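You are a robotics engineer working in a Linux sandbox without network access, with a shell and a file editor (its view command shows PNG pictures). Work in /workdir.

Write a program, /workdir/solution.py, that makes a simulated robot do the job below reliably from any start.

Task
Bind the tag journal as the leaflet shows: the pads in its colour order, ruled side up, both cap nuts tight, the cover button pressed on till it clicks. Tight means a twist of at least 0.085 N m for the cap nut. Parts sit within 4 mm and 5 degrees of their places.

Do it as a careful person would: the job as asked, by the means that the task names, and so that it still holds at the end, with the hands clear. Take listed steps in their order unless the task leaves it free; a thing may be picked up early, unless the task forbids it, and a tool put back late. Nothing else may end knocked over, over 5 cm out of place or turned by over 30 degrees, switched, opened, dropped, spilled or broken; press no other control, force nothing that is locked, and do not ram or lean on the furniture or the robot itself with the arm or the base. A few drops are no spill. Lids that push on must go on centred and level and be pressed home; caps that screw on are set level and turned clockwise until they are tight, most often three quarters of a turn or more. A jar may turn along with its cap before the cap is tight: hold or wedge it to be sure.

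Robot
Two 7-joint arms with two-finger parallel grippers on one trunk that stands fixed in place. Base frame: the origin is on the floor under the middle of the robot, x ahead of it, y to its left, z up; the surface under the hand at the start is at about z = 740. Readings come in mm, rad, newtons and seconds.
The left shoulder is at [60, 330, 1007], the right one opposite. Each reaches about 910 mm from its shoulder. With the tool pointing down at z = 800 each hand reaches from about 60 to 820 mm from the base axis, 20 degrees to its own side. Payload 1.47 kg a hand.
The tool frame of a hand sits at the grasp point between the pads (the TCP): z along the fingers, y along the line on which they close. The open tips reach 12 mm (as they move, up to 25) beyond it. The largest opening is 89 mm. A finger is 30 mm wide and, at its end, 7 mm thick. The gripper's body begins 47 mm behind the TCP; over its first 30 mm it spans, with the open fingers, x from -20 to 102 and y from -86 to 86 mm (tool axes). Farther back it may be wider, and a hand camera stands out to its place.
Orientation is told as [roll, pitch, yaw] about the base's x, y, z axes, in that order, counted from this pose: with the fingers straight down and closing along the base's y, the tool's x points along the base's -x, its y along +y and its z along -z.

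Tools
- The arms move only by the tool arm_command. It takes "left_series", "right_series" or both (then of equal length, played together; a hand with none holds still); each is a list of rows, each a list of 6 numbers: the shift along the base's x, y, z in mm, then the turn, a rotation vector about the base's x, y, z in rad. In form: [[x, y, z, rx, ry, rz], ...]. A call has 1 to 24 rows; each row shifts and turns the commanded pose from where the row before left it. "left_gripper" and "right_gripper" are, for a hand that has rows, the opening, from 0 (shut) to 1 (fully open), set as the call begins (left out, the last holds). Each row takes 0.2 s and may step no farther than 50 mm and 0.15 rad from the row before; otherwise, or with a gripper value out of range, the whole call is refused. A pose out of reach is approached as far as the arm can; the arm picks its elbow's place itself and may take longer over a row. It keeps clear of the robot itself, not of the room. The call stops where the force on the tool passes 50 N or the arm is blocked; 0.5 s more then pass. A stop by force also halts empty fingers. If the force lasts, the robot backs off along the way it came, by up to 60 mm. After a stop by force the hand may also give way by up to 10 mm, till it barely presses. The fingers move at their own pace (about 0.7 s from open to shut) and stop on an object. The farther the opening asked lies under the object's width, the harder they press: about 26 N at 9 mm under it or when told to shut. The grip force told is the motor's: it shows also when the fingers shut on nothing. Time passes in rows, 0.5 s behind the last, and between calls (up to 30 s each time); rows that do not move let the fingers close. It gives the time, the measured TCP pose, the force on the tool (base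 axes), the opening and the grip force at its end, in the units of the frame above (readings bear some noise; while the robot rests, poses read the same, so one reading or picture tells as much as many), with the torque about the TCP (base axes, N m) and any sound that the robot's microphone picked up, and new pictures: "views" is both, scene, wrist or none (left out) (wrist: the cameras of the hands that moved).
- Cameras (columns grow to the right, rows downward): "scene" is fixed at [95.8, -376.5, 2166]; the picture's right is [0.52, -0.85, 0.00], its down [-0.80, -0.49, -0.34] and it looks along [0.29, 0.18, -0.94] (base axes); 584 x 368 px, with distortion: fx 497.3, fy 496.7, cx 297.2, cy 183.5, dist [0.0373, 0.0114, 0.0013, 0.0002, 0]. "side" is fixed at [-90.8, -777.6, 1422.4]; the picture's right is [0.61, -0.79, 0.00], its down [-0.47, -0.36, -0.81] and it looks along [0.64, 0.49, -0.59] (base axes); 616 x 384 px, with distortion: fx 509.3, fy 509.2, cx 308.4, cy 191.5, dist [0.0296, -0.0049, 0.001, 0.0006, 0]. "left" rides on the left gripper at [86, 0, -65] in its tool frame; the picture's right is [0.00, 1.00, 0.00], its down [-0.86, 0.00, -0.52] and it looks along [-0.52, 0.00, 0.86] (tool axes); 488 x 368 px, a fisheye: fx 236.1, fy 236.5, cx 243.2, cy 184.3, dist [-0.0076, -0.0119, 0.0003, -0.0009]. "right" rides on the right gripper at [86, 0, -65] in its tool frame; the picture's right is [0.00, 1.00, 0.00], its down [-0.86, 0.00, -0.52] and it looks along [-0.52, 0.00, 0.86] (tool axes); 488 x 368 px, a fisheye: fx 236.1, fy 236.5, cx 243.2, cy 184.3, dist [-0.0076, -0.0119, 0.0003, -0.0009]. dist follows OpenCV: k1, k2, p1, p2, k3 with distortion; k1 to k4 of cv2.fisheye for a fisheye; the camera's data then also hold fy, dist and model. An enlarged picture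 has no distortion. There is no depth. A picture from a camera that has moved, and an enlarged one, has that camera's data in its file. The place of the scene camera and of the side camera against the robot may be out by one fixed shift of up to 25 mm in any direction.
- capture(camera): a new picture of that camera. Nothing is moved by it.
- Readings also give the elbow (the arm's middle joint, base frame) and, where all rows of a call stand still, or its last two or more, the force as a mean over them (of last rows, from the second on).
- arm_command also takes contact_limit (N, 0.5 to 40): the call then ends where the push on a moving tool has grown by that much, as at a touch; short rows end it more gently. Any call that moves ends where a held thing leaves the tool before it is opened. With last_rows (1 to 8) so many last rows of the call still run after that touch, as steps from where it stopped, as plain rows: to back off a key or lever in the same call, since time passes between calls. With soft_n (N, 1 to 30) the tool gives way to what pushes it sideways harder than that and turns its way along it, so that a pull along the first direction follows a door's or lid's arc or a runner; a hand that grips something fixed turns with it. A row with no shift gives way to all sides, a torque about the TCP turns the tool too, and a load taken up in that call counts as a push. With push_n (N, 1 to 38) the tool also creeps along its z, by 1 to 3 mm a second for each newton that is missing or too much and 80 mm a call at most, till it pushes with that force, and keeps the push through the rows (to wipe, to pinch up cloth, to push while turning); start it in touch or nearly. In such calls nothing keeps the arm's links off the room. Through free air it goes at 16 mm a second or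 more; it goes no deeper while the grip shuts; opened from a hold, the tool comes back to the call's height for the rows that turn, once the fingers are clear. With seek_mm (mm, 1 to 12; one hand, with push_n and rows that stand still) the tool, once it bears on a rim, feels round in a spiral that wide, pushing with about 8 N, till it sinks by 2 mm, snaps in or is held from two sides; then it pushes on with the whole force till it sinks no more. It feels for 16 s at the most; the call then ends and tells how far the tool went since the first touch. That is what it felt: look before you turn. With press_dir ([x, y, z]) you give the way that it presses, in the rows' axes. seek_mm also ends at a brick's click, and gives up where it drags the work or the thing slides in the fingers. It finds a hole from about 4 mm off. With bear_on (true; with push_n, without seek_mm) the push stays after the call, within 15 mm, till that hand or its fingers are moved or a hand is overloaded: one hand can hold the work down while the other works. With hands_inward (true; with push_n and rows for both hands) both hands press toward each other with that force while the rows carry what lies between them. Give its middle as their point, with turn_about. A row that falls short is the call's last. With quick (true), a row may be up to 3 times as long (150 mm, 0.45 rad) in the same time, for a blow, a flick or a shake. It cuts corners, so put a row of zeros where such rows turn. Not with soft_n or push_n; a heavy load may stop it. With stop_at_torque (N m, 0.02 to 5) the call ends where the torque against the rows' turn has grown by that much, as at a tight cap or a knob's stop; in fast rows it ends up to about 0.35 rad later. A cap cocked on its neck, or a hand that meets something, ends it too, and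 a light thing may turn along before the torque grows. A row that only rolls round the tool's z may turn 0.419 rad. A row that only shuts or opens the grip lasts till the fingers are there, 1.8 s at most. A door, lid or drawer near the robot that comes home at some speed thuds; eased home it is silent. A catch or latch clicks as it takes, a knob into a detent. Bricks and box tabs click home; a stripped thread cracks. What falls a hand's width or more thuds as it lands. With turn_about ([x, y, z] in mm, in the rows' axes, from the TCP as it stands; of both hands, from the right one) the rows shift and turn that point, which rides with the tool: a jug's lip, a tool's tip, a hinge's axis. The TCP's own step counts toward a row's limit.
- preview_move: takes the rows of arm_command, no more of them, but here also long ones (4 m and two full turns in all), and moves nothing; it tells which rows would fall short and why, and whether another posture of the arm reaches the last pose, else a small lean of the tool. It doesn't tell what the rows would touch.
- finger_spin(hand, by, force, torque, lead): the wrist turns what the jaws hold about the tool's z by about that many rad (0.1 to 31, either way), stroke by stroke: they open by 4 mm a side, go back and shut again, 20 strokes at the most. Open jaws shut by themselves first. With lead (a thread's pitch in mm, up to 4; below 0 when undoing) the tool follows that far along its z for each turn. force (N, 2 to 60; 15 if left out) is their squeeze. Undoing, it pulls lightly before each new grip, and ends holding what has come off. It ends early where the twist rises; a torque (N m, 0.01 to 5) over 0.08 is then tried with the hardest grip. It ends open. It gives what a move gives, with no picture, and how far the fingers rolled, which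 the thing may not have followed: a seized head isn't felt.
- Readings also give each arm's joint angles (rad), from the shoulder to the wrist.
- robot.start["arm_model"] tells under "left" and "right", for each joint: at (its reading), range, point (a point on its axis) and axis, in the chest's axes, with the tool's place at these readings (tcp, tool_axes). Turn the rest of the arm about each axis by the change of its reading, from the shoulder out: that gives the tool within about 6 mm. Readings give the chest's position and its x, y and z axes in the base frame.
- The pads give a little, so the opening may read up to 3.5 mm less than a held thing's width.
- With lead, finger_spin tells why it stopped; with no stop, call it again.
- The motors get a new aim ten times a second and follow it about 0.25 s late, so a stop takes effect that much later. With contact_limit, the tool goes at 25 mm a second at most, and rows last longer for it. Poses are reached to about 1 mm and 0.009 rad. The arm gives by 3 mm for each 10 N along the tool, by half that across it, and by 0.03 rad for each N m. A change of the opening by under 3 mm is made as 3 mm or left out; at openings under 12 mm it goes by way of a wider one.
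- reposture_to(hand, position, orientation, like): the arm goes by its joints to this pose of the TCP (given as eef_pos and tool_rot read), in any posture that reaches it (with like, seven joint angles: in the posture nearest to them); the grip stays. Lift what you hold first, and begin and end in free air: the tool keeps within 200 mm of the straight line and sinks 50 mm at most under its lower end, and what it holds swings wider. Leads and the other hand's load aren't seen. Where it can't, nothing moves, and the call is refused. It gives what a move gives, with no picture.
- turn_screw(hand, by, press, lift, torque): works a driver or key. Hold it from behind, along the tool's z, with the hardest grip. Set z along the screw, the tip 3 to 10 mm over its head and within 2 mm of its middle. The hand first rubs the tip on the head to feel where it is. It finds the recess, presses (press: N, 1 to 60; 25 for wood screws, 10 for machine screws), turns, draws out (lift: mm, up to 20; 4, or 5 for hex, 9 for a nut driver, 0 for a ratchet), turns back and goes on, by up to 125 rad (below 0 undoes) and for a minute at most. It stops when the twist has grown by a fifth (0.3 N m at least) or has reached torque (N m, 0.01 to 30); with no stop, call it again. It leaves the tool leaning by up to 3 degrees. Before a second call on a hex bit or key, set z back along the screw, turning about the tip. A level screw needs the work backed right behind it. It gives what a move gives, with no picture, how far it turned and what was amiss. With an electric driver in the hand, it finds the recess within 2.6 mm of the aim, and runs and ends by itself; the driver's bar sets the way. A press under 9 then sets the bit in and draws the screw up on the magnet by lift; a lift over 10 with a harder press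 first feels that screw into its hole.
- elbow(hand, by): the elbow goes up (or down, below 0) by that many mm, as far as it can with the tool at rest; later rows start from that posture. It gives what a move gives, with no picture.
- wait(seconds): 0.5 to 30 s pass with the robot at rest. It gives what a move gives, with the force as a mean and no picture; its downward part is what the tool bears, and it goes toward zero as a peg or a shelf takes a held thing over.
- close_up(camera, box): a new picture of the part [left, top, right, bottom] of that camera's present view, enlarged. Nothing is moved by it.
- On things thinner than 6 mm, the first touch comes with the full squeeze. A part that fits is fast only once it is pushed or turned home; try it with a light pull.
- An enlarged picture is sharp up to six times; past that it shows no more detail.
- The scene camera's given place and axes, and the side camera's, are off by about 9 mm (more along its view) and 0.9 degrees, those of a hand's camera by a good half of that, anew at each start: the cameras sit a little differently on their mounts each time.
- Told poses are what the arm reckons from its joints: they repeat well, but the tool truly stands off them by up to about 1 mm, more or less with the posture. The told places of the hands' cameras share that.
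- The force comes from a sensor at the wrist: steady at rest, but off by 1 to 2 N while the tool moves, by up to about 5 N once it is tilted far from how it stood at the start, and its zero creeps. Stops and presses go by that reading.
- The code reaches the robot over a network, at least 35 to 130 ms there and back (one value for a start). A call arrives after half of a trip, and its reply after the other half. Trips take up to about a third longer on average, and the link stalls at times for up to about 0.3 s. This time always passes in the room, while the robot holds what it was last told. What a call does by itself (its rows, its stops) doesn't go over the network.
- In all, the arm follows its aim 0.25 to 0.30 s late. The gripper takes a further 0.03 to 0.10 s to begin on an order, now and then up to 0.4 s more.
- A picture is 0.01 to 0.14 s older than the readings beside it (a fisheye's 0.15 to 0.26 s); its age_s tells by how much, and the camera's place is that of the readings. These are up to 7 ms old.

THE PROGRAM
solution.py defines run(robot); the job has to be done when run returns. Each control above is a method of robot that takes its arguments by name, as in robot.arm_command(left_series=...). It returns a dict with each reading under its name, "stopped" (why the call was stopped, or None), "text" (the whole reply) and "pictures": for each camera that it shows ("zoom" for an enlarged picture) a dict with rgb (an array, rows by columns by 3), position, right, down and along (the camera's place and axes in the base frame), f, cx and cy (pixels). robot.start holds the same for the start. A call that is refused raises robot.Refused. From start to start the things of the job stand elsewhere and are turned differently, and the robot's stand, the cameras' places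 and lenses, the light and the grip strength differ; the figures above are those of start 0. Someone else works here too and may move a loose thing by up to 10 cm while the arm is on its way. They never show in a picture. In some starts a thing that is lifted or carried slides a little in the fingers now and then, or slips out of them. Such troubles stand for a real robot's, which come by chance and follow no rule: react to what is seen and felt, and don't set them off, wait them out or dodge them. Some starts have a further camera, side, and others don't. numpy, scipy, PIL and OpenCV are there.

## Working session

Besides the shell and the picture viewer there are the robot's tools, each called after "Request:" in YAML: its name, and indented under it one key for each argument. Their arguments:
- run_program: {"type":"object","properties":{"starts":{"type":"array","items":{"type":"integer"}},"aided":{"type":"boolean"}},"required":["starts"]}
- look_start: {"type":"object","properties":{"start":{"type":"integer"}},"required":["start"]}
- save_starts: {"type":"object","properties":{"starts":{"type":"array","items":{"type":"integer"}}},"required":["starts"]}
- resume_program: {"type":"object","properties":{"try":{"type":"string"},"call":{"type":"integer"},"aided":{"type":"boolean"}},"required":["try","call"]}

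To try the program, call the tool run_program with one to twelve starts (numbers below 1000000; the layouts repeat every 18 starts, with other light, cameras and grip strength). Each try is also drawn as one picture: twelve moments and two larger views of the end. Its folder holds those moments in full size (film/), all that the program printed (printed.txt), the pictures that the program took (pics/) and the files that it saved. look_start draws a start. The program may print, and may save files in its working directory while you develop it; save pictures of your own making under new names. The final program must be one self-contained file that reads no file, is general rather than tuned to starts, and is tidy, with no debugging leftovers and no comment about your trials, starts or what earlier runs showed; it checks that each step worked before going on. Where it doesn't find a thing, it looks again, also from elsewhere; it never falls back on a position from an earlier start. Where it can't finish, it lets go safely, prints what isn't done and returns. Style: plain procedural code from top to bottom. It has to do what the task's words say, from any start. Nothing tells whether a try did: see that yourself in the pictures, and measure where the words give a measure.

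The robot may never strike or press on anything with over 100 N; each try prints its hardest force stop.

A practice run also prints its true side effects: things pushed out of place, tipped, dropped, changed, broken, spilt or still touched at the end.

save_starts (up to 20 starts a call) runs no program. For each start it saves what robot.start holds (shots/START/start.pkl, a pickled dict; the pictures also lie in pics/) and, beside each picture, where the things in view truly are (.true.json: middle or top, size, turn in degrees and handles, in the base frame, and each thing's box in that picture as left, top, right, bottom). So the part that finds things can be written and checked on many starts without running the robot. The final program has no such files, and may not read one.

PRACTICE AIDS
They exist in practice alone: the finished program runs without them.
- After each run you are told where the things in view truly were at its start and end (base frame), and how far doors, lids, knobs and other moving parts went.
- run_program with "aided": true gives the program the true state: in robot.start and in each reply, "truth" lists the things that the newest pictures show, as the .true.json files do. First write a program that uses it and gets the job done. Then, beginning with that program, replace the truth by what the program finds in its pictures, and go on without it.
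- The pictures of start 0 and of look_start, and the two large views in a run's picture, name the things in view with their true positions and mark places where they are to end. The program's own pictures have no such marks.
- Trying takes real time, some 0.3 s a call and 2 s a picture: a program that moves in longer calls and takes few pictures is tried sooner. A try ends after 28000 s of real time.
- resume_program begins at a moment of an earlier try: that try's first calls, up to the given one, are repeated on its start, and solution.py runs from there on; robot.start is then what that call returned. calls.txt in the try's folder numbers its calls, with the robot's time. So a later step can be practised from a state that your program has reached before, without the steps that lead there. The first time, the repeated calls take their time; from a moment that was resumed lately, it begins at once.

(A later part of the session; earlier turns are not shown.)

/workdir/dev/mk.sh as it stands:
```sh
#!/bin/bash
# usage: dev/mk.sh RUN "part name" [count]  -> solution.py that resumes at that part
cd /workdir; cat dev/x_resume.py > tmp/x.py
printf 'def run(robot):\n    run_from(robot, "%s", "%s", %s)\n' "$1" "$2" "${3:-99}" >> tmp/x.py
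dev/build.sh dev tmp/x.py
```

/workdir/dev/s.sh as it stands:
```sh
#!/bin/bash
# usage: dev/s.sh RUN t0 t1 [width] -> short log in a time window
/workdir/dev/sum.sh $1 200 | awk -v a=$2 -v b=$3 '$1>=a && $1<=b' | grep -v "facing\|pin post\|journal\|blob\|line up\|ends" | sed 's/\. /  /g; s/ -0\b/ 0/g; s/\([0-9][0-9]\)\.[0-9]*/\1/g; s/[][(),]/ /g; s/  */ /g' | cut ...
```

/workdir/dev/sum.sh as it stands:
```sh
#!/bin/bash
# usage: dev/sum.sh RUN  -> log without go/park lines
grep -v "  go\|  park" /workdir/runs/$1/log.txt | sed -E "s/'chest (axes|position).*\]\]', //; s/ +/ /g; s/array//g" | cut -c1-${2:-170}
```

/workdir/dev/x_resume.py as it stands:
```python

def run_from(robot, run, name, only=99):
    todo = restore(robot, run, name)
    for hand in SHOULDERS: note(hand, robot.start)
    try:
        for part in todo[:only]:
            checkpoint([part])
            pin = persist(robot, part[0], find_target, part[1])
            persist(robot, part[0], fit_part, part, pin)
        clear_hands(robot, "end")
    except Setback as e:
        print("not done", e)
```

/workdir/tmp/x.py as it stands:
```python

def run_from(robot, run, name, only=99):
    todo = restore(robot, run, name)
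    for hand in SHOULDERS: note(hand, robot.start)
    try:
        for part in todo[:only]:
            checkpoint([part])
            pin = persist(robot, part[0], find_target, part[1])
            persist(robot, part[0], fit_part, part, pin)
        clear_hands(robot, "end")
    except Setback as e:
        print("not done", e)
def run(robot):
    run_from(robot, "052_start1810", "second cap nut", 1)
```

Request:
resume_program:
  try: "runs/052_start1809"
  call: 662
  aided: true

```text
start 1809: the program ran to its end; ended at 1682 s after 131 calls; force stops 0; side effects: none; picture: runs/054_start1809/film.png
truly, at the start (base frame, mm): paper pad middle [491.0, 92.0, 757.0], turned -77.0 degrees; paper pad middle [573.0, -402.0, 757.0], turned -101.0 degrees; paper pad middle [540.0, -77.0, 757.0], turned -74.0 degrees; paper pad middle [469.0, 177.0, 757.0], turned -77.0 degrees; paper pad middle [539.0, -575.0, 757.0], turned -101.0 degrees; paper pad middle [592.0, -316.0, 757.0], turned -100.0 degrees; paper pad middle [514.0, 7.0, 757.0], turned -77.0 degrees; cover board middle [556.0, -488.0, 758.0], turned -101.0 degrees; binding strip middle [762.0, 108.0, 756.0], turned -63.0 degrees; cap nut middle [698.0, -198.0, 747.0], turned -135.0 degrees; cap nut middle [742.0, -156.0, 747.0], turned 163.0 degrees; cover button middle [726.0, -365.0, 746.0], turned 39.0 degrees; paper rest middle [501.0, 49.0, 747.0], turned -75.0 degrees; fittings board middle [778.0, 77.0, 747.0], turned -63.0 degrees; paper rest middle [561.0, -444.0, 747.0], turned -101.0 degrees
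truly, at the end (base frame, mm): paper pad middle [566.0, -200.0, 759.0], turned -90.0 degrees; paper pad middle [567.0, -200.0, 765.0], turned -90.0 degrees; paper pad middle [567.0, -199.0, 771.0], turned -90.0 degrees; paper pad middle [566.0, -200.0, 777.0], turned -91.0 degrees; paper pad middle [566.0, -200.0, 783.0], turned -90.0 degrees; paper pad middle [566.0, -200.0, 789.0], turned -90.0 degrees; paper pad middle [566.0, -200.0, 795.0], turned -90.0 degrees; cover board middle [566.0, -200.0, 802.0], turned -90.0 degrees; binding strip middle [628.0, -200.0, 804.0], turned -90.0 degrees; cap nut middle [627.0, -218.0, 814.0], turned -154.0 degrees; cap nut middle [628.0, -182.0, 814.0], turned 145.0 degrees; cover button middle [531.0, -201.0, 808.0], turned 89.0 degrees; paper rest middle [561.0, -447.0, 747.0], turned -102.0 degrees; fittings board middle [697.0, -500.0, 743.0], turned -90.0 degrees
```

```bash
cd /workdir && dev/s.sh 054_start1809 0 9999 130 | grep -v inspect | head -60; dev/mk.sh 052_start1810 "second cap nut" 1
```

```text
1451 PART button
1455 pin stud 531 -200 806 0.97 1.0
1540 measure button 584 -190 819 0 0 0 0.53 0.5 0.5 0.5 
1540 tip over inf left 612 -188 780 -1.56 0 0 -1 0.01 
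1558 measure button 620 -304 743 0 0 0 0.43 0.42 0.42 0.48 
1558 tip over 1.26 right 611 -331 780 0.27 0 0 0.27 0.96 
1588 measure button 621 -287 747 0 0 0 0.75 0.72 0.68 0.77 
1588 grasp upturned button 4.05 right 618 -276 767 -1.31 0 0 False
1597 pick upturned button right 618 -276 767 -1.31 0 0 0.46 21
1603 aside right 408 -279 765 0 0 0 1.71
1618 pick upturned button right 414 -266 765 -1.16 1.1 0 0.1 21
1623 turn over 0.12 0.07 0.21 0 0 0 21
1635 pick upturned button right 414 -266 770 -1.16 1.1 0 0.4 21
1641 turn over -0.48 0.07 0.01 0 0 0 21
1653 measure button 422 -281 746 0 0 0 1. 
1653 grasp button 0.01 right 422 -281 768 0.26 0 0 True
1661 pick button right 422 -281 768 0.26 0 0 0.24 21
1671 lower 0.6 True
1673 push {'push_n': 13} 532 -200 830 0.01 0 0.01 'chest position: -0.3 0.2 1006 ' 'chest axes: 1.0 0.0 0.0004 0.0 1.0 0.0 -0.0004
1339 solution.py
```

Request:
resume_program:
  try: "runs/052_start1810"
  call: 582
  aided: true

```text
start 1810: the program ran to its end; ended at 1596 s after 133 calls; force stops 0; side effects: none; picture: runs/055_start1810/film.png
truly, at the start (base frame, mm): paper pad middle [541.0, 174.0, 757.0], turned -87.0 degrees; paper pad middle [463.0, -359.0, 757.0], turned -95.0 degrees; paper pad middle [558.0, -1.0, 757.0], turned -85.0 degrees; paper pad middle [535.0, 262.0, 757.0], turned -87.0 degrees; paper pad middle [448.0, -534.0, 757.0], turned -95.0 degrees; paper pad middle [472.0, -271.0, 757.0], turned -93.0 degrees; paper pad middle [548.0, 86.0, 757.0], turned -87.0 degrees; cover board middle [455.0, -446.0, 758.0], turned -95.0 degrees; binding strip middle [670.0, 183.0, 756.0], turned -95.0 degrees; cap nut middle [794.0, 94.0, 747.0], turned -79.0 degrees; cap nut middle [681.0, -290.0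, 747.0], turned -100.0 degrees; cover button middle [802.0, -485.0, 746.0], turned -20.0 degrees; back board middle [565.0, -150.0, 783.0], turned -90.0 degrees; paper rest middle [543.0, 130.0, 747.0], turned -86.0 degrees; paper rest middle [456.0, -402.0, 747.0], turned -95.0 degrees
truly, at the end (base frame, mm): paper pad middle [566.0, -150.0, 759.0], turned -90.0 degrees; paper pad middle [566.0, -150.0, 765.0], turned -90.0 degrees; paper pad middle [565.0, -150.0, 771.0], turned -90.0 degrees; paper pad middle [566.0, -150.0, 777.0], turned -90.0 degrees; paper pad middle [566.0, -150.0, 783.0], turned -91.0 degrees; paper pad middle [566.0, -150.0, 789.0], turned -91.0 degrees; paper pad middle [566.0, -150.0, 795.0], turned -90.0 degrees; cover board middle [565.0, -151.0, 802.0], turned -90.0 degrees; binding strip middle [627.0, -150.0, 804.0], turned -90.0 degrees; cap nut middle [627.0, -169.0, 814.0], turned 132.0 degrees; cap nut middle [627.0, -133.0, 814.0], turned -151.0 degrees; cover button middle [802.0, -485.0, 746.0], turned -20.0 degrees; paper rest middle [456.0, -402.0, 747.0], turned -95.0 degrees; fittings board middle [697.0, -450.0, 743.0], turned -90.0 degrees
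```

```bash
cd /workdir && cat dev/build.sh && wc -l dev/sol.py && sed -n 1,330p dev/sol.py
```

```text
#!/bin/bash
cd /workdir
if [ "$1" = dev ]; then cat dev/sol.py dev/log.py $2 > solution.py; else grep -v '# dev$' dev/sol.py > solution.py; fi
python3 -m py_compile solution.py && wc -l solution.py
1293 dev/sol.py
"""Binds the tag journal: the pads in the leaflet's order, cover, strip, cap nuts, cover button.

A pose is [x, y, z, heading, tilt, roll] in the base frame. A hand's own frame has x towards its
camera and z up its wrist; a part's has its origin on the top outline and x towards its holes.
"""
import itertools
import re

import cv2
import numpy as np
from scipy.optimize import least_squares
from scipy.signal import fftconvolve
from scipy.spatial.transform import Rotation

TABLE = 740.0
CRADLE_TOP = 751.0
BOARD_TOP = 756.0
POST_TOP = 815.0
TRAVEL = 875.0
OPEN = 88.8
NEAREST = 240.0           # nearer than this, the cameras see the robot's own stand
TIGHT, SNUG = 0.1, 0.15   # the twist that a nut has to reach, and the most that it is given
SHOULDERS = {"left": np.array([60, 330, 1007.0]), "right": np.array([60, -330, 1007.0])}
PARKED = {"left": np.array([380, 540, 1020, 0, 0, 0.0]), "right": np.array([380, -540, 1020, 0, 0, 0.0])}
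HAND_BOXES = [((-20, 20), (-75, 75), (47, 65)), ((-32, 32), (-50, 50), (65, 160)), ((60, 104), (-12, 12), (55, 90)),
              ((-48, -28), (-25, 25), (85, 125)), ((-55, 55), (-55, 55), (160, 300))]
HAND = np.array([p for box in HAND_BOXES for p in itertools.product(*(np.linspace(*side, 5) for side in box))])
BETWEEN_JAWS = np.array([1, 0, 1, 0, 1, 0])   # the parts of a held thing's pose that the jaws leave free
NUDGES = ((0, 0), (0, 0), (0, 1.2), (0, -1.2), (1.2, 0), (-1.2, 0))
UNSEEN = np.array([5000, 0, TABLE, 0, 0, 0])

# Length, width and height of the top outline of each kind of part.
SIZES = {"pad": (147, 56, 6), "cover": (150, 58, 4), "strip": (24, 58, 5), "crosswise strip": (58, 24, 5),
         "button": (22, 22, 8.5), "leaning button": (22, 22, 8.5), "upturned button": (22, 22, 10),
         "nut": (14, 14, 13), "lying nut": (14, 14, 7), "upturned nut": (14, 14, 14)}
# Where the fingertips go: ahead of the part's middle and above its underside.
HOLDS = {"pad": (3.5, 0.3), "cover": (4, 0.3), "strip": (-4, 0.7), "crosswise strip": (0, 0.7),
         "button": (0, 3.2), "leaning button": (0, 0), "upturned button": (0, 2),
         "nut": (0, 4), "lying nut": (10, 1), "upturned nut": (10, 4)}
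HOLES = {"pad": 61.5, "cover": 62.0, "strip": 0.0}
RIMS = {"nut": 6.25, "button": 10.85, "post": 2.62, "stud": 1.8}
RED, BRASS, BLACK = np.array([0.32, -0.45, -0.38]), np.array([0.36, 0.11, -0.65]), np.array([-0.2, -0.25, -0.27])

NOW = {}      # the robot's latest readings
AIM = {}      # the pose last commanded, by hand
LENS = {}     # each hand's camera, in the hand's frame
WHITE = {}    # each camera's colour cast
HELD = {}     # the kind of part that a hand holds, and its pose in the hand's frame
SURVEY = []   # the latest pictures of the whole table
LEADS = {}    # where to look for a part, by name
VISITED = []  # where the present search has looked already
CAPPED = []   # the posts that have their nut
FAILED = []   # poses at which taking or setting down a part did not work
SCENE = {"leaflet": UNSEEN, "journal": UNSEEN, "colours": []}


class Setback(Exception):
    """A step did not work out."""


# Geometry

def wrap(angle):
    return (angle + np.pi) % (2 * np.pi) - np.pi


def axes(pose):
    return Rotation.from_euler("ZYX", [pose[3], -pose[4], pose[5]]).as_matrix()


def place(pose, points):
    return pose[:3] + np.asarray(points, float) @ axes(pose).T


def local(pose, points):
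    return (np.asarray(points, float) - pose[:3]) @ axes(pose)


def pose_of(position, matrix, near=0.0):
    heading, tilt, roll = Rotation.from_matrix(matrix).as_euler("ZYX")
    return np.r_[position, near + wrap(heading - near), -tilt, roll]


def compose(outer, inner):
    return pose_of(place(outer, inner[:3]), axes(outer) @ axes(inner), outer[3] + inner[3])


def inverse(pose):
    return pose_of(-pose[:3] @ axes(pose), axes(pose).T)


def raised(pose, by):
    return pose + [0, 0, by, 0, 0, 0]


def is_near(pose, others, distance):
    return any(np.linalg.norm(pose[:2] - other[:2]) < distance for other in others)


def grid(centre, half, step):
    ticks = np.arange(-half, half + 1e-6, step)
    return np.stack(np.broadcast_arrays(centre[0] + ticks[:, None], centre[1] + ticks[None, :], centre[2]), -1)


def bearing(hand, point):
    return np.arctan2(point[1] - SHOULDERS[hand][1], point[0] - SHOULDERS[hand][0])


def tip(width):
    """How far the fingertips reach beyond the TCP at this opening."""
    return np.sqrt(55 ** 2 - (35.5 - (OPEN - width) / 2) ** 2) - 29.7


def strain(hand, pose):
    """Nought for an easy pose, more where the wrist is straight or the arm cramped, infinite out of reach."""
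    fingers = -axes(pose)[:, 2]
    wrist = pose[:3] - 247 * fingers - SHOULDERS[hand]
    from_other = np.linalg.norm(wrist + [0, 2 * SHOULDERS[hand][1], 0])
    aside = wrist - (wrist @ fingers) * fingers
    wrist -= 76 * aside / np.linalg.norm(aside)
    span, azimuth = np.linalg.norm(wrist), np.arctan2(wrist[1], wrist[0])
    if not 150 < span < 646 or abs(pose[3] - azimuth) > 2.65:
        return np.inf
    slope = np.arcsin(wrist[2] / span) - np.arccos((span ** 2 + 351 ** 2 - 300 ** 2) / (702 * span)) - 0.22
    _, sideways, upward = fingers @ axes([0, 0, 0, azimuth, slope, 0])
    straight = max(0, 0.35 - np.hypot(sideways, min(upward, 0)))
    return 5 * straight + max(0, (span - 630) / 4, (190 - span) / 8, (300 - from_other) / 30)


def leaflet_gap(points):
    """How far points are from the standing leaflet."""
    x, y, z = local(SCENE["leaflet"], points).T
    return np.max([0.5 * z - 0.866 * x, np.abs(y) - 210, z - 265], 0)


def beside_journal(points):
    """How far points are from the journal, seen from above; below nought over it."""
    x, y, _ = local(SCENE["journal"], points).T
    return np.maximum(np.abs(x + 62) - 75, np.abs(y) - 30)


def journal_gap(points):
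    """How far points are from the stack and its posts."""
    x, y, z = local(SCENE["journal"], points).T
    return np.minimum(np.maximum(beside_journal(points), z),
                      np.max([np.abs(x) - 7, np.abs(y) - 25, points[:, 2] - POST_TOP - 6], 0))


def resting(kind, point):
    """The point at about the height that such a part has there: on the journal, its cradle or the table."""
    beside = beside_journal(point[:3])
    if beside < 4:
        return np.r_[point[:2], SCENE["journal"][2] + 8]
    return np.r_[point[:2], TABLE + 16 if kind in HOLES else (CRADLE_TOP if beside < 17 else TABLE) + 8]


def finger_points(width):
    across = [side * (width / 2 + thick) for side in (-1, 1) for thick in (0, 7, 14)]
    return np.array(list(itertools.product((-15, -5, 5, 15), across, (-tip(width), 0, 20, 40))))


def risk(hand, pose, width):
    """What speaks against a pose: strain on the arm, nearness to leaflet and journal, earlier failures."""
    points = place(pose, np.vstack([HAND, finger_points(width)]))
    cradle_gap = np.maximum(beside_journal(points) - 17, 3 * (points[:, 2] - CRADLE_TOP))
    gap = min(leaflet_gap(points).min() - 8, journal_gap(points).min() + 2, cradle_gap.min() + 6)
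    failures = sum(np.linalg.norm(pose[:3] - old[:3]) < 8 and np.cos(2 * (pose[3] - old[3])) > 0.7 for old in FAILED)
    return strain(hand, pose) + max(0, 15 - gap) / 8 + 3 * failures if gap > 0 else np.inf


# Moving

def told(hand):
    """The hand's pose by the latest readings."""
    position = np.array(NOW[hand + "_eef_pos"], float)
    matrix = Rotation.from_euler("xyz", NOW[hand + "_tool_rot"]).as_matrix() * [-1, -1, 1]
    return pose_of(position, matrix, AIM[hand][3] if hand in AIM else 0)


def note(hand, reply):
    """Keep the readings of a call that leaves the hand where it sees fit."""
    NOW.update(reply)
    AIM[hand] = told(hand)
    return reply


def steps(start, end, length):
    change = end - start
    count = max(np.linalg.norm(change[:3]) / length, np.abs(change[3:]).sum() / 0.14)
    return np.linspace(start, end, int(np.ceil(count - 1e-6)) + 1)


def go(robot, hand, *goals, width=None, still=1, touch=None):
    """Move through the poses; with touch, only till the push has grown by that many newtons."""
    rows = []
    for goal in goals:
        poses = steps(AIM[hand], goal, 5 if touch else 40)
        rows += [np.r_[b[:3] - a[:3], Rotation.from_matrix(axes(b) @ axes(a).T).as_rotvec()].tolist()
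                 for a, b in zip(poses, poses[1:])]
        AIM[hand] = goal
    rows += [[0.0] * 6] * still
    options = {"contact_limit": touch} if touch else {}
    if width is not None:
        options[hand + "_gripper"] = min(1.0, float(width) / OPEN)
    for first in range(0, len(rows), 24):
        NOW.update(robot.arm_command(**{hand + "_series": rows[first:first + 24]}, **options))
        log("  go", hand, told(hand), np.array(NOW[hand + "_joint angles"]), NOW[hand + "_width"], NOW[hand + "_wrist_force"], NOW["stopped"] and NOW["stopped"][:110], [l for l in NOW["text"].split("\n") if "heard" in l or "reach" in l])  # dev
        if NOW["stopped"] or "out of reach" in NOW["text"]:
            note(hand, NOW)
            if touch and "as much as was asked" in NOW["text"]:
                return
            raise Setback((NOW["stopped"] or "a pose is out of reach").split(";")[0])
    AIM[hand] = (AIM[hand] + told(hand)) / 2


def lifted(hand, pose):
    """The pose raised clear of the things on the table; a held part stays low, so that it cannot fall far."""
    if hand not in HELD:
        return raised(pose, max(0, TRAVEL - pose[2]))
    kind, held = HELD[hand]
    length, width, height = SIZES[kind]
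    underside = place(held, rectangle(length, width, 6)[:, :3] - [0, 0, height])
    points = place(pose, np.vstack([HAND, finger_points(width), underside]))
    floor = np.clip(POST_TOP + 45 - 2 * beside_journal(points), TABLE + 38, POST_TOP + 15)
    return raised(pose, max(0, (floor - points[:, 2]).max()))


def drawn_back(pose):
    """The pose, if need be taken back towards the robot till the hand can pass the leaflet."""
    beyond = local(SCENE["leaflet"], pose[:3])[0] + 60
    return pose - max(0, beyond) * np.r_[axes(SCENE["leaflet"])[:, 0], 0, 0, 0]


def park(robot, hand):
    """Take the hand out of the way and give the arm its usual posture back."""
    if np.linalg.norm(AIM[hand][:3] - PARKED[hand][:3]) > 5:
        high = raised(AIM[hand], max(0, TRAVEL + 60 - AIM[hand][2]))
        try:
            go(robot, hand, lifted(hand, AIM[hand]), drawn_back(high))
        except Setback:
            if NOW["stopped"]:
                raise
        reply = robot.reposture_to(hand=hand, position=PARKED[hand][:3].tolist(), orientation=[0, 0, np.pi],
                                   like=[-0.5, -0.3, 0, 2.3, 0, 1.2, -0.5])
        AIM[hand] = PARKED[hand]
        note(hand, reply)
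        log("  park", hand, told(hand), np.array(NOW[hand + "_joint angles"]), NOW["stopped"])  # dev


def travel(robot, hand, goal, width=None, still=4):
    """Go to a pose over the tops of things, with the other hand out of the way."""
    park(robot, "left" if hand == "right" else "right")
    start = AIM[hand]
    near = np.linalg.norm(goal[:2] - start[:2]) < 30 and abs(goal[3] - start[3]) < 0.2
    corners = [start, goal] if near else [start, drawn_back(start), drawn_back(goal), goal]
    way = [lifted(hand, pose) for a, b in zip(corners, corners[1:]) for pose in steps(a, b, 30)]
    go(robot, hand, *way, goal, width=width, still=still)


def viewpoint(hand, eye, heading, tilt):
    """The hand's pose that has its camera at the given point."""
    pose = np.r_[0, 0, 0, heading, tilt, 0]
    pose[:3] = eye - place(pose, LENS[hand]["position"])
    return pose


def go_above(robot, hand, point, height, heading):
    """Bring the camera over a point, or as nearly as the arm and the leaflet allow."""
    options = []
    for tilt, back, turn in itertools.product((0.25, 0.45, 0.65, 0.85), (0, 40, 80), (0, -0.7, 0.7, -1.4, 1.4)):
        azimuth = bearing(hand, point)
        eye = point + [-back * np.cos(azimuth), -back * np.sin(azimuth), height]
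        pose = viewpoint(hand, eye, heading + turn, tilt)
        cost = risk(hand, pose, OPEN) + strain(hand, lifted(hand, pose)) + tilt + back / 30 + abs(turn) / 2
        options.append((cost, pose))
    cost, pose = min(options, key=lambda option: option[0])
    if cost < np.inf:
        travel(robot, hand, pose, OPEN)
    return cost < np.inf


# Pictures

def project(pic, points):
    x, y, z = np.moveaxis((points - pic["position"]) @ pic["axes"], -1, 0)
    if pic.get("model") == "fisheye":
        radius = np.hypot(x, y) + 1e-9
        angle = np.arctan2(radius, z)
        scale = angle * np.polyval([*pic["dist"][::-1], 1], angle ** 2) / radius
    else:
        scale = 1 / np.maximum(z, 1e-3)
    return np.stack([pic["cx"] + pic["f"] * x * scale, pic["cy"] + pic.get("fy", pic["f"]) * y * scale], -1)


def sample(pic, points):
    uv = project(pic, points).astype(np.float32)
    return cv2.remap(pic["rgb"], uv[..., 0], uv[..., 1], cv2.INTER_LINEAR, borderMode=cv2.BORDER_REPLICATE)


def in_view(pic, points):
    """Which points the picture shows, leaving out where a whole one has the gripper in it."""
    u, v = np.moveaxis(project(pic, points), -1, 0)
    rows, columns = pic["rgb"].shape[:2]
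    seen = (u > 2) & (v > 2) & (u < columns - 3) & (v < rows - 3)
    if pic.get("model") == "fisheye":
        u, v = u - pic["cx"], v - pic["cy"]
        seen &= (np.hypot(u, v) < 0.95 * pic["f"]) & ((v < 36) | (np.abs(u) < 75) & (v < 110))
    return seen


def remounted(pic, error):
    """The picture with its camera shifted and turned by the error of its mount."""
    return dict(pic, position=pic["position"] + pic["axes"] @ error[:3],
                axes=pic["axes"] @ Rotation.from_rotvec(error[3:]).as_matrix())


def prepared(raw):
    left, _, right = np.linalg.svd(np.stack([raw["right"], raw["down"], raw["along"]], 1))
    return dict(raw, axes=left @ right, cx=raw["cx"] - 0.5, cy=raw["cy"] - 0.5, rgb=raw["rgb"].astype(np.float32))


def picture(robot, hand, point=None, half=0):
    """A picture of the hand's camera, or a close-up of what lies within half of a point."""
    if point is None:
        raw = robot.capture(camera=hand)["pictures"][hand]
    else:
        lens, point = LENS[hand], local(told(hand), point)
        rows, columns = lens["rgb"].shape[:2]
        size = int(np.clip(lens["f"] * half / np.linalg.norm(point - lens["position"]), 25, rows / 2))
        u, v = np.clip(project(lens, point), size, [columns - size, rows - size]).astype(int).tolist()
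```

```bash
cd /workdir && sed -n 330,720p dev/sol.py
```

```text
        u, v = np.clip(project(lens, point), size, [columns - size, rows - size]).astype(int).tolist()
        raw = robot.close_up(camera=hand, box=[u - size, v - size, u + size, v + size])["pictures"]["zoom"]
    pic = remounted(prepared(raw), LENS[hand]["error"])
    if hand not in WHITE:
        points = grid([*pic["position"][:2], TABLE], 300, 4)
        grey = np.median(sample(pic, points)[in_view(pic, points)], 0)
        WHITE[hand] = grey / grey.mean()
    return dict(pic, rgb=pic["rgb"] / WHITE[hand], hand=hand)


def tones(pic, points):
    """Colours of the picture at a grid of points: nought on the bare table, brightness counting little."""
    level = np.log(sample(pic, points) + 2)
    light = level.mean(-1, keepdims=True)
    grey = np.exp(-((level - light) ** 2).sum(-1) / 0.01) * in_view(pic, points) + 1e-9
    level -= np.median(light[grey >= np.percentile(grey, 90) / 2])
    return level - 0.75 * level.mean(-1, keepdims=True)


def rings(pic, points, radius):
    """How well a circle of this radius round each point of a grid lies on edges."""
    image = cv2.GaussianBlur(np.sqrt(sample(pic, points) + 4), (0, 0), 1.0)
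    gx, gy = np.gradient(image, axis=(0, 1))
    strength = (gx ** 2 + gy ** 2).sum(-1)
    field = ((gx + 1j * gy) ** 2).sum(-1) / (strength + 8 * np.median(strength) + 1e-9)
    radius /= np.linalg.norm(points[0, 1] - points[0, 0])
    ticks = np.arange(-int(radius + 4), int(radius + 4) + 1)
    offset = ticks[:, None] + 1j * ticks[None, :]
    kernel = np.exp(-0.8 * (np.abs(offset) - radius) ** 2)
    return fftconvolve(field, kernel / kernel.sum() * np.exp(-2j * np.angle(offset)), "same").real


def candidates(pic, kind, colour, centre, half):
    """Scores and rough poses of what looks like such a part, on the level plane through centre."""
    length, width, _ = SIZES[kind]
    step = min(length, width) / 14
    points = grid(centre, half, step)
    tone = tones(pic, points)
    headings = np.radians(np.arange(-90, 90, 3)) if kind in HOLES else [0]
    if kind == "button":
        plain = cv2.blur(np.linalg.norm(tone - tone.mean(-1, keepdims=True).clip(0), axis=-1), (9, 9)) < 0.2
        scores = [rings(pic, points, width / 2) * plain * in_view(pic, points)]
    else:
        leeway, unlike = {"nut": 0.35, "strip": 0.12}.get(kind, 0.17), tone - colour
        if kind == "strip":
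            unlike -= unlike.mean(-1, keepdims=True).clip(None, 0.08)
        alike = np.exp(-(np.linalg.norm(unlike, axis=-1) / leeway) ** 4) * in_view(pic, points)
        offsets = grid([0, 0, 0], step * (int(np.hypot(length, width) / 2 / step) + 5), step)
        scores = []
        for heading in headings:
            x, y, _ = np.moveaxis(np.abs(local(np.r_[0, 0, 0, heading, 0, 0], offsets)), -1, 0)
            if kind == "nut":
                out, margin, weight = (np.hypot(x, y) - width / 2) / step, 4, 2
            else:
                out, margin, weight = np.maximum(x - length / 2, y - width / 2) / step, 2, 1
            inside, band = np.clip(0.5 - out, 0, 1), np.clip(1.5 - np.abs(out - margin), 0, 1)
            scores.append(fftconvolve(alike, inside / inside.sum() - weight * band / band.sum(), "same"))
    best, which = np.max(scores, 0), np.argmax(scores, 0)
    peaks = (best == cv2.dilate(best, np.ones((15, 15)))) & (best > 0.3)
    return [(score, np.r_[point, headings[k], 0, 0])
            for score, point, k in zip(best[peaks], points[peaks], which[peaks])]


def circle(x, y, radius, count):
    angle = np.linspace(0, 2 * np.pi, count, endpoint=False)
    normal = np.stack([np.cos(angle), np.sin(angle), 0 * angle], 1)
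    return np.c_[[x, y, 0] + radius * normal, normal]


def rectangle(length, width, gap=2):
    xs = np.arange(gap - length / 2, length / 2 - gap / 2, gap)
    ys = np.arange(gap - width / 2, width / 2 - gap / 2, gap)
    return np.array([[x, side * width / 2, 0, 0, side, 0] for side in (-1, 1) for x in xs]
                    + [[side * length / 2, y, 0, side, 0, 0] for side in (-1, 1) for y in ys], float)


def outline(kind):
    """Points on the edges of a part seen from above, each with the direction that leads off the part."""
    if kind in RIMS:
        return circle(0, 0, RIMS[kind], 60)
    holes = [circle(HOLES[kind], y, 3.25, 24) * [1, 1, 1, -1, -1, -1] for y in (-18, 18)]
    return np.vstack([rectangle(*SIZES[kind][:2]), *holes])


def trace(pic, line, pose, depth, slack):
    """Sight lines to the strongest edge near each point of an outline, and how exact each is.

    For a plate, which has walls of some depth, edges count most where its own colour ends.
    """
    eye = local(pose, pic["position"]) - line[:, :3]
    pixel = np.linalg.norm(eye, axis=1).mean() / pic["f"]
    wall = np.maximum((eye * line[:, 3:]).sum(1), 0) / eye[:, 2] * depth
    offsets, step = np.linspace(-slack - 3 * pixel, slack + 3 * pixel, 61, retstep=True)
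    points = place(pose, line[:, None, :3] + line[:, None, 3:] * offsets[:, None])
    profile = cv2.GaussianBlur(np.sqrt(sample(pic, points) + 4), (0, 0), sigmaX=0.8 * pixel / step, sigmaY=0.8)
    inner, outer = (profile[:, np.clip(np.arange(61) + round(side * 3 * pixel / step), 0, 60)] for side in (-1, 1))
    strength = np.linalg.norm(np.gradient(profile, axis=1), axis=2)
    if depth:
        tint = np.log(inner / np.median(profile[:, 0], 0))
        strength *= 0.1 + np.exp(-((tint - 0.75 * tint.mean(-1, keepdims=True)) ** 2).sum(-1) / 0.012)
    strongest = np.arange(len(line)), strength.argmax(1)
    seen = in_view(pic, points[strongest]) & (strongest[1] % 60 > 0)
    if depth:
        seen &= np.linalg.norm(outer - inner, axis=2)[strongest] > 0.3
    doubt = np.where(seen, np.hypot(0.5 * pixel + 0.05, 0.4 * wall), np.inf)
    return (points[strongest] - pic["position"]) @ pic["axes"], doubt


def fit(pics, line, pose, spread, slack, depth=0, mount_spread=(0,) * 6):
    """Lay an outline on the edges in the pictures. Gives its pose, the share that agrees and the camera's error."""
    spread = np.r_[spread, 0.1, mount_spread]
    free = spread > 0
    first = np.r_[pose, np.zeros(7)]
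    state = first.copy()

    def misfit(change, soft):
        state[free] = first[free] + change * spread[free]
        gaps = []
        for pic, (sight, doubt) in zip(pics, traces):
            pic = remounted(pic, state[7:])
            eye, sight = local(state, pic["position"]), sight @ pic["axes"].T @ axes(state)
            hit = eye - sight * eye[2] / sight[:, 2:]
            gaps.append((((hit - line[:, :3]) * line[:, 3:]).sum(1) - state[6]) / doubt)
        gaps = np.concatenate(gaps)
        return np.r_[np.sign(gaps) * soft * np.sqrt(np.log1p((gaps / soft) ** 2)), 2 * change]

    change = np.zeros(free.sum())
    for reach, soft in ((slack, 4), (slack / 2, 2), (slack / 5, 1), (slack / 8, 1)):
        traces = [trace(remounted(pic, state[7:]), line, state, depth, reach) for pic in pics]
        change = least_squares(misfit, change, args=[soft]).x
    traced = np.isfinite(np.concatenate([doubt for _, doubt in traces]))
    agree = traced & (np.abs(misfit(change, 100)[:len(traced)]) < 1.5)
    keep("fit", pics[0], line=line, more=pics[1:2], pose=pose, end=state[:6].copy(), agree=agree, spread=spread, slack=slack, depth=depth)  # dev
    return state[:6], agree.mean(), state[7:]


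def clutter(centre, half, step):
    """A grid of points on the table, and which of them the survey does not show to be bare."""
    points = grid([*centre[:2], TABLE], half, step)
    bare = [(np.linalg.norm(tones(pic, points), axis=-1) < 0.2) & in_view(pic, points) for pic in SURVEY]
    return points, ~np.any(bare, 0)


def relief(pic, kind, part):
    """A grid of points round a part, each as high as what it shows: a plate on its rest, woodwork or the table."""
    points, underside = grid(part, 160, 1), part[2] - SIZES[kind][2]
    tone = cv2.blur(tones(pic, points), (3, 3))
    plate = np.any([np.linalg.norm(tone - colour, axis=-1) < 0.22 for colour in [RED, *SCENE["colours"]]], 0)
    bare = (np.ptp(tone, axis=-1) < 0.15) & in_view(pic, points)
    borne = underside > TABLE + 3.5 and np.abs(part[4:]).max() < 0.08
    points[..., 2] = np.where(bare, 0, np.where(plate, TABLE + 21, underside - 3 if borne else TABLE + 14))
    return points


def blocked(ground, pose, width):
    """The share of the fingertips that would come down on something."""
    across = [side * (width / 2 + thick) for side in (-1, 1) for thick in (0, 3, 6, 9, 13)]
    along = [(x, 0) for x in np.linspace(-16, 16, 9)] + [(-16, 6), (-16, 12), (-16, 20)]
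    tips = place(pose, [[x, y, z - tip(width)] for x, z in along for y in across])
    rows, columns = np.round(tips[:, :2] - ground[0, 0, :2]).astype(int).clip(0, len(ground) - 1).T
    return (ground[rows, columns, 2] > tips[:, 2]).mean()


# The table, the leaflet and the journal

def survey(robot, lanes):
    """Take pictures of the table from above, along lanes at these values of y."""
    pics = []
    for y, (x, tilt) in itertools.product(lanes, ((430, 0.25), (600, 0.35), (720, 0.55))):
        hand = "left" if y > 0 else "right"
        view = viewpoint(hand, [x, y, 1100], 0, tilt)
        if strain(hand, view) < np.inf:
            travel(robot, hand, view, OPEN)
            pics.append(picture(robot, hand))
            keep("survey", pics[-1])  # dev
    SURVEY[:] = pics


def find_leaflet():
    """Pose of the middle of the leaflet's lower edge, where the table turns white."""
    best, pose = 0.12, None
    for pic, heading in itertools.product(SURVEY, np.radians(np.arange(-30, 31, 1.5))):
        if pic["position"][0] < 660:
            continue
        points = place(np.r_[850, -150, TABLE, heading, 0, 0], grid([0, 0, 0], 500, 2.5)[140:-140])
        light = np.log(sample(pic, points).mean(-1) + 2)
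        rise = np.clip(np.roll(light, -1, 0) - np.roll(light, 2, 0), -0.25, 0.25) * in_view(pic, points)
        score = cv2.filter2D(rise[2:-1], -1, np.r_[-np.ones(12), np.ones(169), -np.ones(12)][None]) / 169
        if score.max() > best:
            best = score.max()
            pose = np.r_[points[2:-1][np.unravel_index(score.argmax(), score.shape)], heading, 0, 0]
    log("leaflet", pose, best)  # dev
    if pose is None:
        raise Setback("the leaflet is not found")
    return pose


def read_leaflet(robot):
    """The pads that the leaflet's panels 2 to 8 put on, as (name, kind, colour)."""
    leaflet = SCENE["leaflet"]
    eye = place(leaflet, [min(-90, 730 - leaflet[0]), 0, 440])
    travel(robot, "right", viewpoint("right", eye, leaflet[3], 0.75))
    pic, face = picture(robot, "right"), leaflet + [0, 0, 0, 0, np.radians(60), 0]
    keep("read", pic, face=face)  # dev
    swatch = np.array([[0.7 * (a + b), 0.7 * (b - a), 0] for a in range(-14, 15, 2) for b in (-3, -1, 1, 3)])
    middles = np.array([[[232 - 88 * (k // 5), 165 - 81 * (k % 5), 0]] for k in range(1, 8)])
    best = -np.inf
    for shift in grid([0, 0, 0], 24, 2).reshape(-1, 3):
        level = np.log(sample(pic, place(face, middles + shift + swatch)) + 2)
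        tint = level - level.mean(-1, keepdims=True)
        usual = np.median(tint, 1, keepdims=True)
        score = (np.linalg.norm(usual, axis=-1) - np.linalg.norm(tint - usual, axis=-1)).mean()
        if score > best:
            paper = np.log(sample(pic, place(face, middles + shift + 0.4 * swatch + [16, 20, 0])) + 2)
            best, ink = score, np.median(level, 1) - np.median(paper, 1)
    colours = ink - 0.75 * ink.mean(1, keepdims=True) + 0.15
    log("read", best, colours.ravel())  # dev
    if min(np.linalg.norm(a - b) for a, b in itertools.combinations(colours, 2)) < 0.15:
        raise Setback("the leaflet's colours cannot be told apart")
    SCENE["colours"] = colours
    return [(f"pad {k + 1}", "pad", colour) for k, colour in enumerate(colours)]


def spot(pic, kind, colour, centre, half):
    """Candidates on table, cradle and journal, without the leaflet's drawings and the nuts that are on."""
    found = []
    for level in {resting(kind, place(SCENE["journal"], [0, y, 0]))[2] for y in (0, 40, 100)}:
        for score, pose in candidates(pic, kind, colour, [*centre[:2], level], half):
            sight = np.linspace(pose[:3], pic["position"], 60)
            borne = level in [resting(kind, point)[2] for point in grid(pose, 12, 12).reshape(-1, 3)]
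            hidden = journal_gap(sight)[sight[:, 2] < SCENE["journal"][2]].min(initial=9) < 3 and kind not in HOLES
            capped = any(np.linalg.norm(sight - post, axis=1).min() < 11 for post in CAPPED)
            if pose[0] > NEAREST and borne and not hidden and not capped and leaflet_gap(sight).min() > 5:
                found.append((score, pose))
    return found


def ranked(found, kind):
    """Candidates, the likeliest first and one to a place."""
    kept = []
    for score, pose in sorted(found, key=lambda option: -option[0]):
        if not is_near(pose, [other for _, other in kept], 0.5 * SIZES[kind][1] + 15):
            kept.append((score, pose))
    return kept


def sightings(kind, colour):
    """Where the survey shows something like this part."""
    return ranked([found for pic in SURVEY for found in spot(pic, kind, colour, pic["position"], 260)], kind)[:7]


def facing(pic, kind, pose):
    """The pose of a plate with x towards the end that has the holes."""
    marks = []
    for end in (HOLES[kind], -HOLES[kind]):
        right, between, left = (np.log(sample(pic, place(pose, grid([end, y, 0], 3, 1))) + 2) for y in (-18, 0, 18))
        marks.append(min(np.abs(side - np.median(between, (0, 1))).mean() for side in (left, right)))
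    log("facing", np.array(marks))  # dev
    return pose if marks[0] >= marks[1] else compose(pose, np.r_[0, 0, 0, np.pi, 0, 0])


def calibrate(robot, hand, pads):
    """Find how the hand's camera sits on its mount, from several views of one pad on its rest."""
    handy = SHOULDERS[hand][:2] * 0.6 + [480, 0]
    seen = [(colour, pose) for _, kind, colour in pads for _, pose in sightings(kind, colour)[:1]]
    for colour, pose in sorted(seen, key=lambda pad: np.linalg.norm(pad[1][:2] - handy))[:3]:
        pics, pose = [], np.r_[pose[:2], TABLE + 20, pose[3:]]
        for x, y, z, turn, tilt in ((0, 0, 190, 0, 0.25), (0, -60, 200, 1.57, 0.55), (0, 0, 190, 1.57, 0.2),
                                    (0, 0, 280, 0, 0.3), (70, 0, 200, 0, 0), (0, 0, 190, -1.57, 0.2),
                                    (0, 60, 200, -1.57, 0.55)):
            view = viewpoint(hand, place(pose, [x, y, z]), pose[3] + turn, tilt)
            if risk(hand, view, OPEN) < 1:
                travel(robot, hand, view)
                pics.append(picture(robot, hand, pose[:3], 100))
        found = candidates(pics[0], "pad", colour, pose[:3], 130) if len(pics) > 4 else []
        if found:
            pose = max(found, key=lambda option: option[0])[1]
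            rough, _, _ = fit(pics[:1], rectangle(*SIZES["pad"][:2]), pose, [10, 10, 10, 0.1, 0.02, 0.02], 10, 6)
            pose[3] = facing(pics[0], "pad", rough)[3]
            pose, agree, error = fit(pics, outline("pad"), pose, [10, 10, 0.3, 0.05, 0.01, 0.01], 18, 6,
                                     [5, 5, 5, 0.01, 0.01, 0.01])
            log("calibrate", hand, len(pics), pose, agree, error * [1, 1, 1, 1000, 1000, 1000])  # dev
            if agree > 0.8:
                LENS[hand] = dict(remounted(LENS[hand], error), error=error)
                SURVEY[:] = [remounted(pic, error) if pic["hand"] == hand else pic for pic in SURVEY]
                return
    raise Setback(f"the {hand} camera could not be checked against a pad")


def find_pin(robot, kind, point, half):
    """Where a post or the cover's stud stands, seen from straight above."""
    for height in (66, 50, 80, 66):
        travel(robot, "right", viewpoint("right", np.r_[point[:2], TRAVEL + height], 0, 0))
        pic, points = picture(robot, "right", point, half + 6), grid(point, half + 4, 0.2)
        score = rings(pic, points, RIMS[kind])[20:-20, 20:-20]
        rough = points[20:-20, 20:-20][np.unravel_index(score.argmax(), score.shape)]
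        pose, agree, _ = fit([pic], outline(kind), np.r_[rough, 0, 0, 0], [1, 1, 0, 0, 0, 0], 1.2)
        log("pin", kind, pose[:3], score.max(), agree)  # dev
        if score.max() > 0.5 and agree > 0.7:
            if np.linalg.norm(pose[:2] - point[:2]) < 3:
                return pose[:3]
            point = pose[:3]
    raise Setback(f"the {kind} is not seen")


def find_post(robot, y, half=5):
    return find_pin(robot, "post", np.r_[place(SCENE["journal"], [0, y, 0])[:2], POST_TOP - 2], half)


def find_posts(robot, half=5):
    """Measure the journal's pose: between its two posts, on top of what is bound so far."""
    journal = SCENE["journal"]
    right, left = find_post(robot, -18, half), find_post(robot, 18, half)
    if abs(np.linalg.norm(left - right) - 36) > 1:
        raise Setback("the posts are not seen clearly")
    journal[:2] = (right + left)[:2] / 2
    journal[3] = np.arctan2(right[0] - left[0], left[1] - right[1])
    log("journal", journal, np.linalg.norm(left - right))  # dev


def warmth(pose):
    """How warm in colour the survey shows the surroundings of a board."""
    pic = min(SURVEY, key=lambda pic: np.linalg.norm(pic["position"][:2] - pose[:2]))
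    offsets = grid([0, 0, 0], 100, 4)
    beside = (np.abs(np.abs(offsets[..., 1]) - 38) < 4) & (np.abs(offsets[..., 0]) < 75)
    return np.median(tones(pic, place(pose, offsets))[beside] @ [1, 0, -1])


def find_journal(robot):
    """The back board is the red board that has the cradle's wood and brass all round it."""
    SCENE["journal"] = UNSEEN
    boards = [pose for _, pose in sightings("cover", RED)]
    if not boards:
        raise Setback("the back board is not found")
    board = max(boards, key=warmth)
    SCENE["journal"] = np.r_[place(board, [HOLES["cover"], 0, 0])[:2], BOARD_TOP, board[3], 0, 0]
    find_posts(robot, 12)


def get_ready(robot):
    """Look round, read the leaflet, check the cameras and find the journal. Gives the pads in order."""
    survey(robot, (150, -550, -200))
    SCENE["leaflet"] = find_leaflet()
    pads = read_leaflet(robot)
    for hand in ("left", "right"):
        if not LENS[hand]["error"].any():
            calibrate(robot, hand, pads)
    SCENE["leaflet"] = find_leaflet()
    find_journal(robot)
    return pads


# Finding a part

def brass_patch(pic, rough):
    """The middle of a patch of brass as wide as a nut, or None; a grid of points there and which show brass."""
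    points = grid(rough, 18, 0.2)
    level = cv2.GaussianBlur(np.log(sample(pic, points) + 2), (0, 0), 1)
    brass = cv2.morphologyEx((level[..., 1] - level[..., 2] > 0.5).astype(np.uint8), cv2.MORPH_CLOSE, np.ones((5, 5)))
    cv2.drawContours(brass, cv2.findContours(brass, cv2.RETR_EXTERNAL, cv2.CHAIN_APPROX_SIMPLE)[0], -1, 1, -1)
    inside = cv2.distanceTransform(np.pad(brass, 1), cv2.DIST_L2, 5)[1:-1, 1:-1] * 0.2
    log("blob", inside.max())  # dev
    middle = points[inside > inside.max() - 0.5].mean(0) if 5.8 < inside.max() < 10 else None
    return middle, points, brass > 0


def nut_stance(pics, rough):
    """Whether a nut stands, lies (its knurls show, x towards the cap) or is upturned, and its rough pose."""
    middle, points, brass = brass_patch(pics[0], rough)
    if middle is None:
        return None, None
    pose, distance = np.r_[middle, 0, 0, 0], np.linalg.norm(points - middle, axis=-1)
    light = cv2.GaussianBlur(np.log(sample(pics[0], points)[..., 1] + 2), (0, 0), 1)
    gx, gy = np.gradient(light - cv2.GaussianBlur(light, (0, 0), 5), 0.2)
    stripes = ((gx + 1j * gy) ** 2)[distance < 4.5].mean()
    hollow = light[(distance > 3.5) & (distance < 5.5)].mean() - light[distance < 2].mean()
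    kind = "lying nut" if abs(stripes) > 0.013 else "upturned nut" if hollow > 0.22 else "nut"
    if kind == "lying nut":
        pose[3] = np.angle(-stripes) / 2
        x, y, _ = np.moveaxis(local(pose, points), -1, 0)
        brass &= distance < 10
        x -= np.percentile(x[brass], [1, 99]).mean()
        ahead, behind = (brass[(np.abs(x - end) < 0.6) & (np.abs(y) > 4)].sum() for end in (5.2, -5.2))
        log("ends", ahead, behind)  # dev
        pose[3] += np.pi * (ahead > behind)
    other = brass_patch(pics[1], middle)[0] if len(pics) > 1 else None
    if other is not None:
        base = (pics[1]["position"] - pics[0]["position"])[:2]
        parallax = (middle - other)[:2] @ base / (base @ base)
        pose[:3] += (pics[0]["position"] - middle) * parallax / (1 + parallax)
    pose[2] = max(pose[2], TABLE + 7) + SIZES[kind][2] - 7
```

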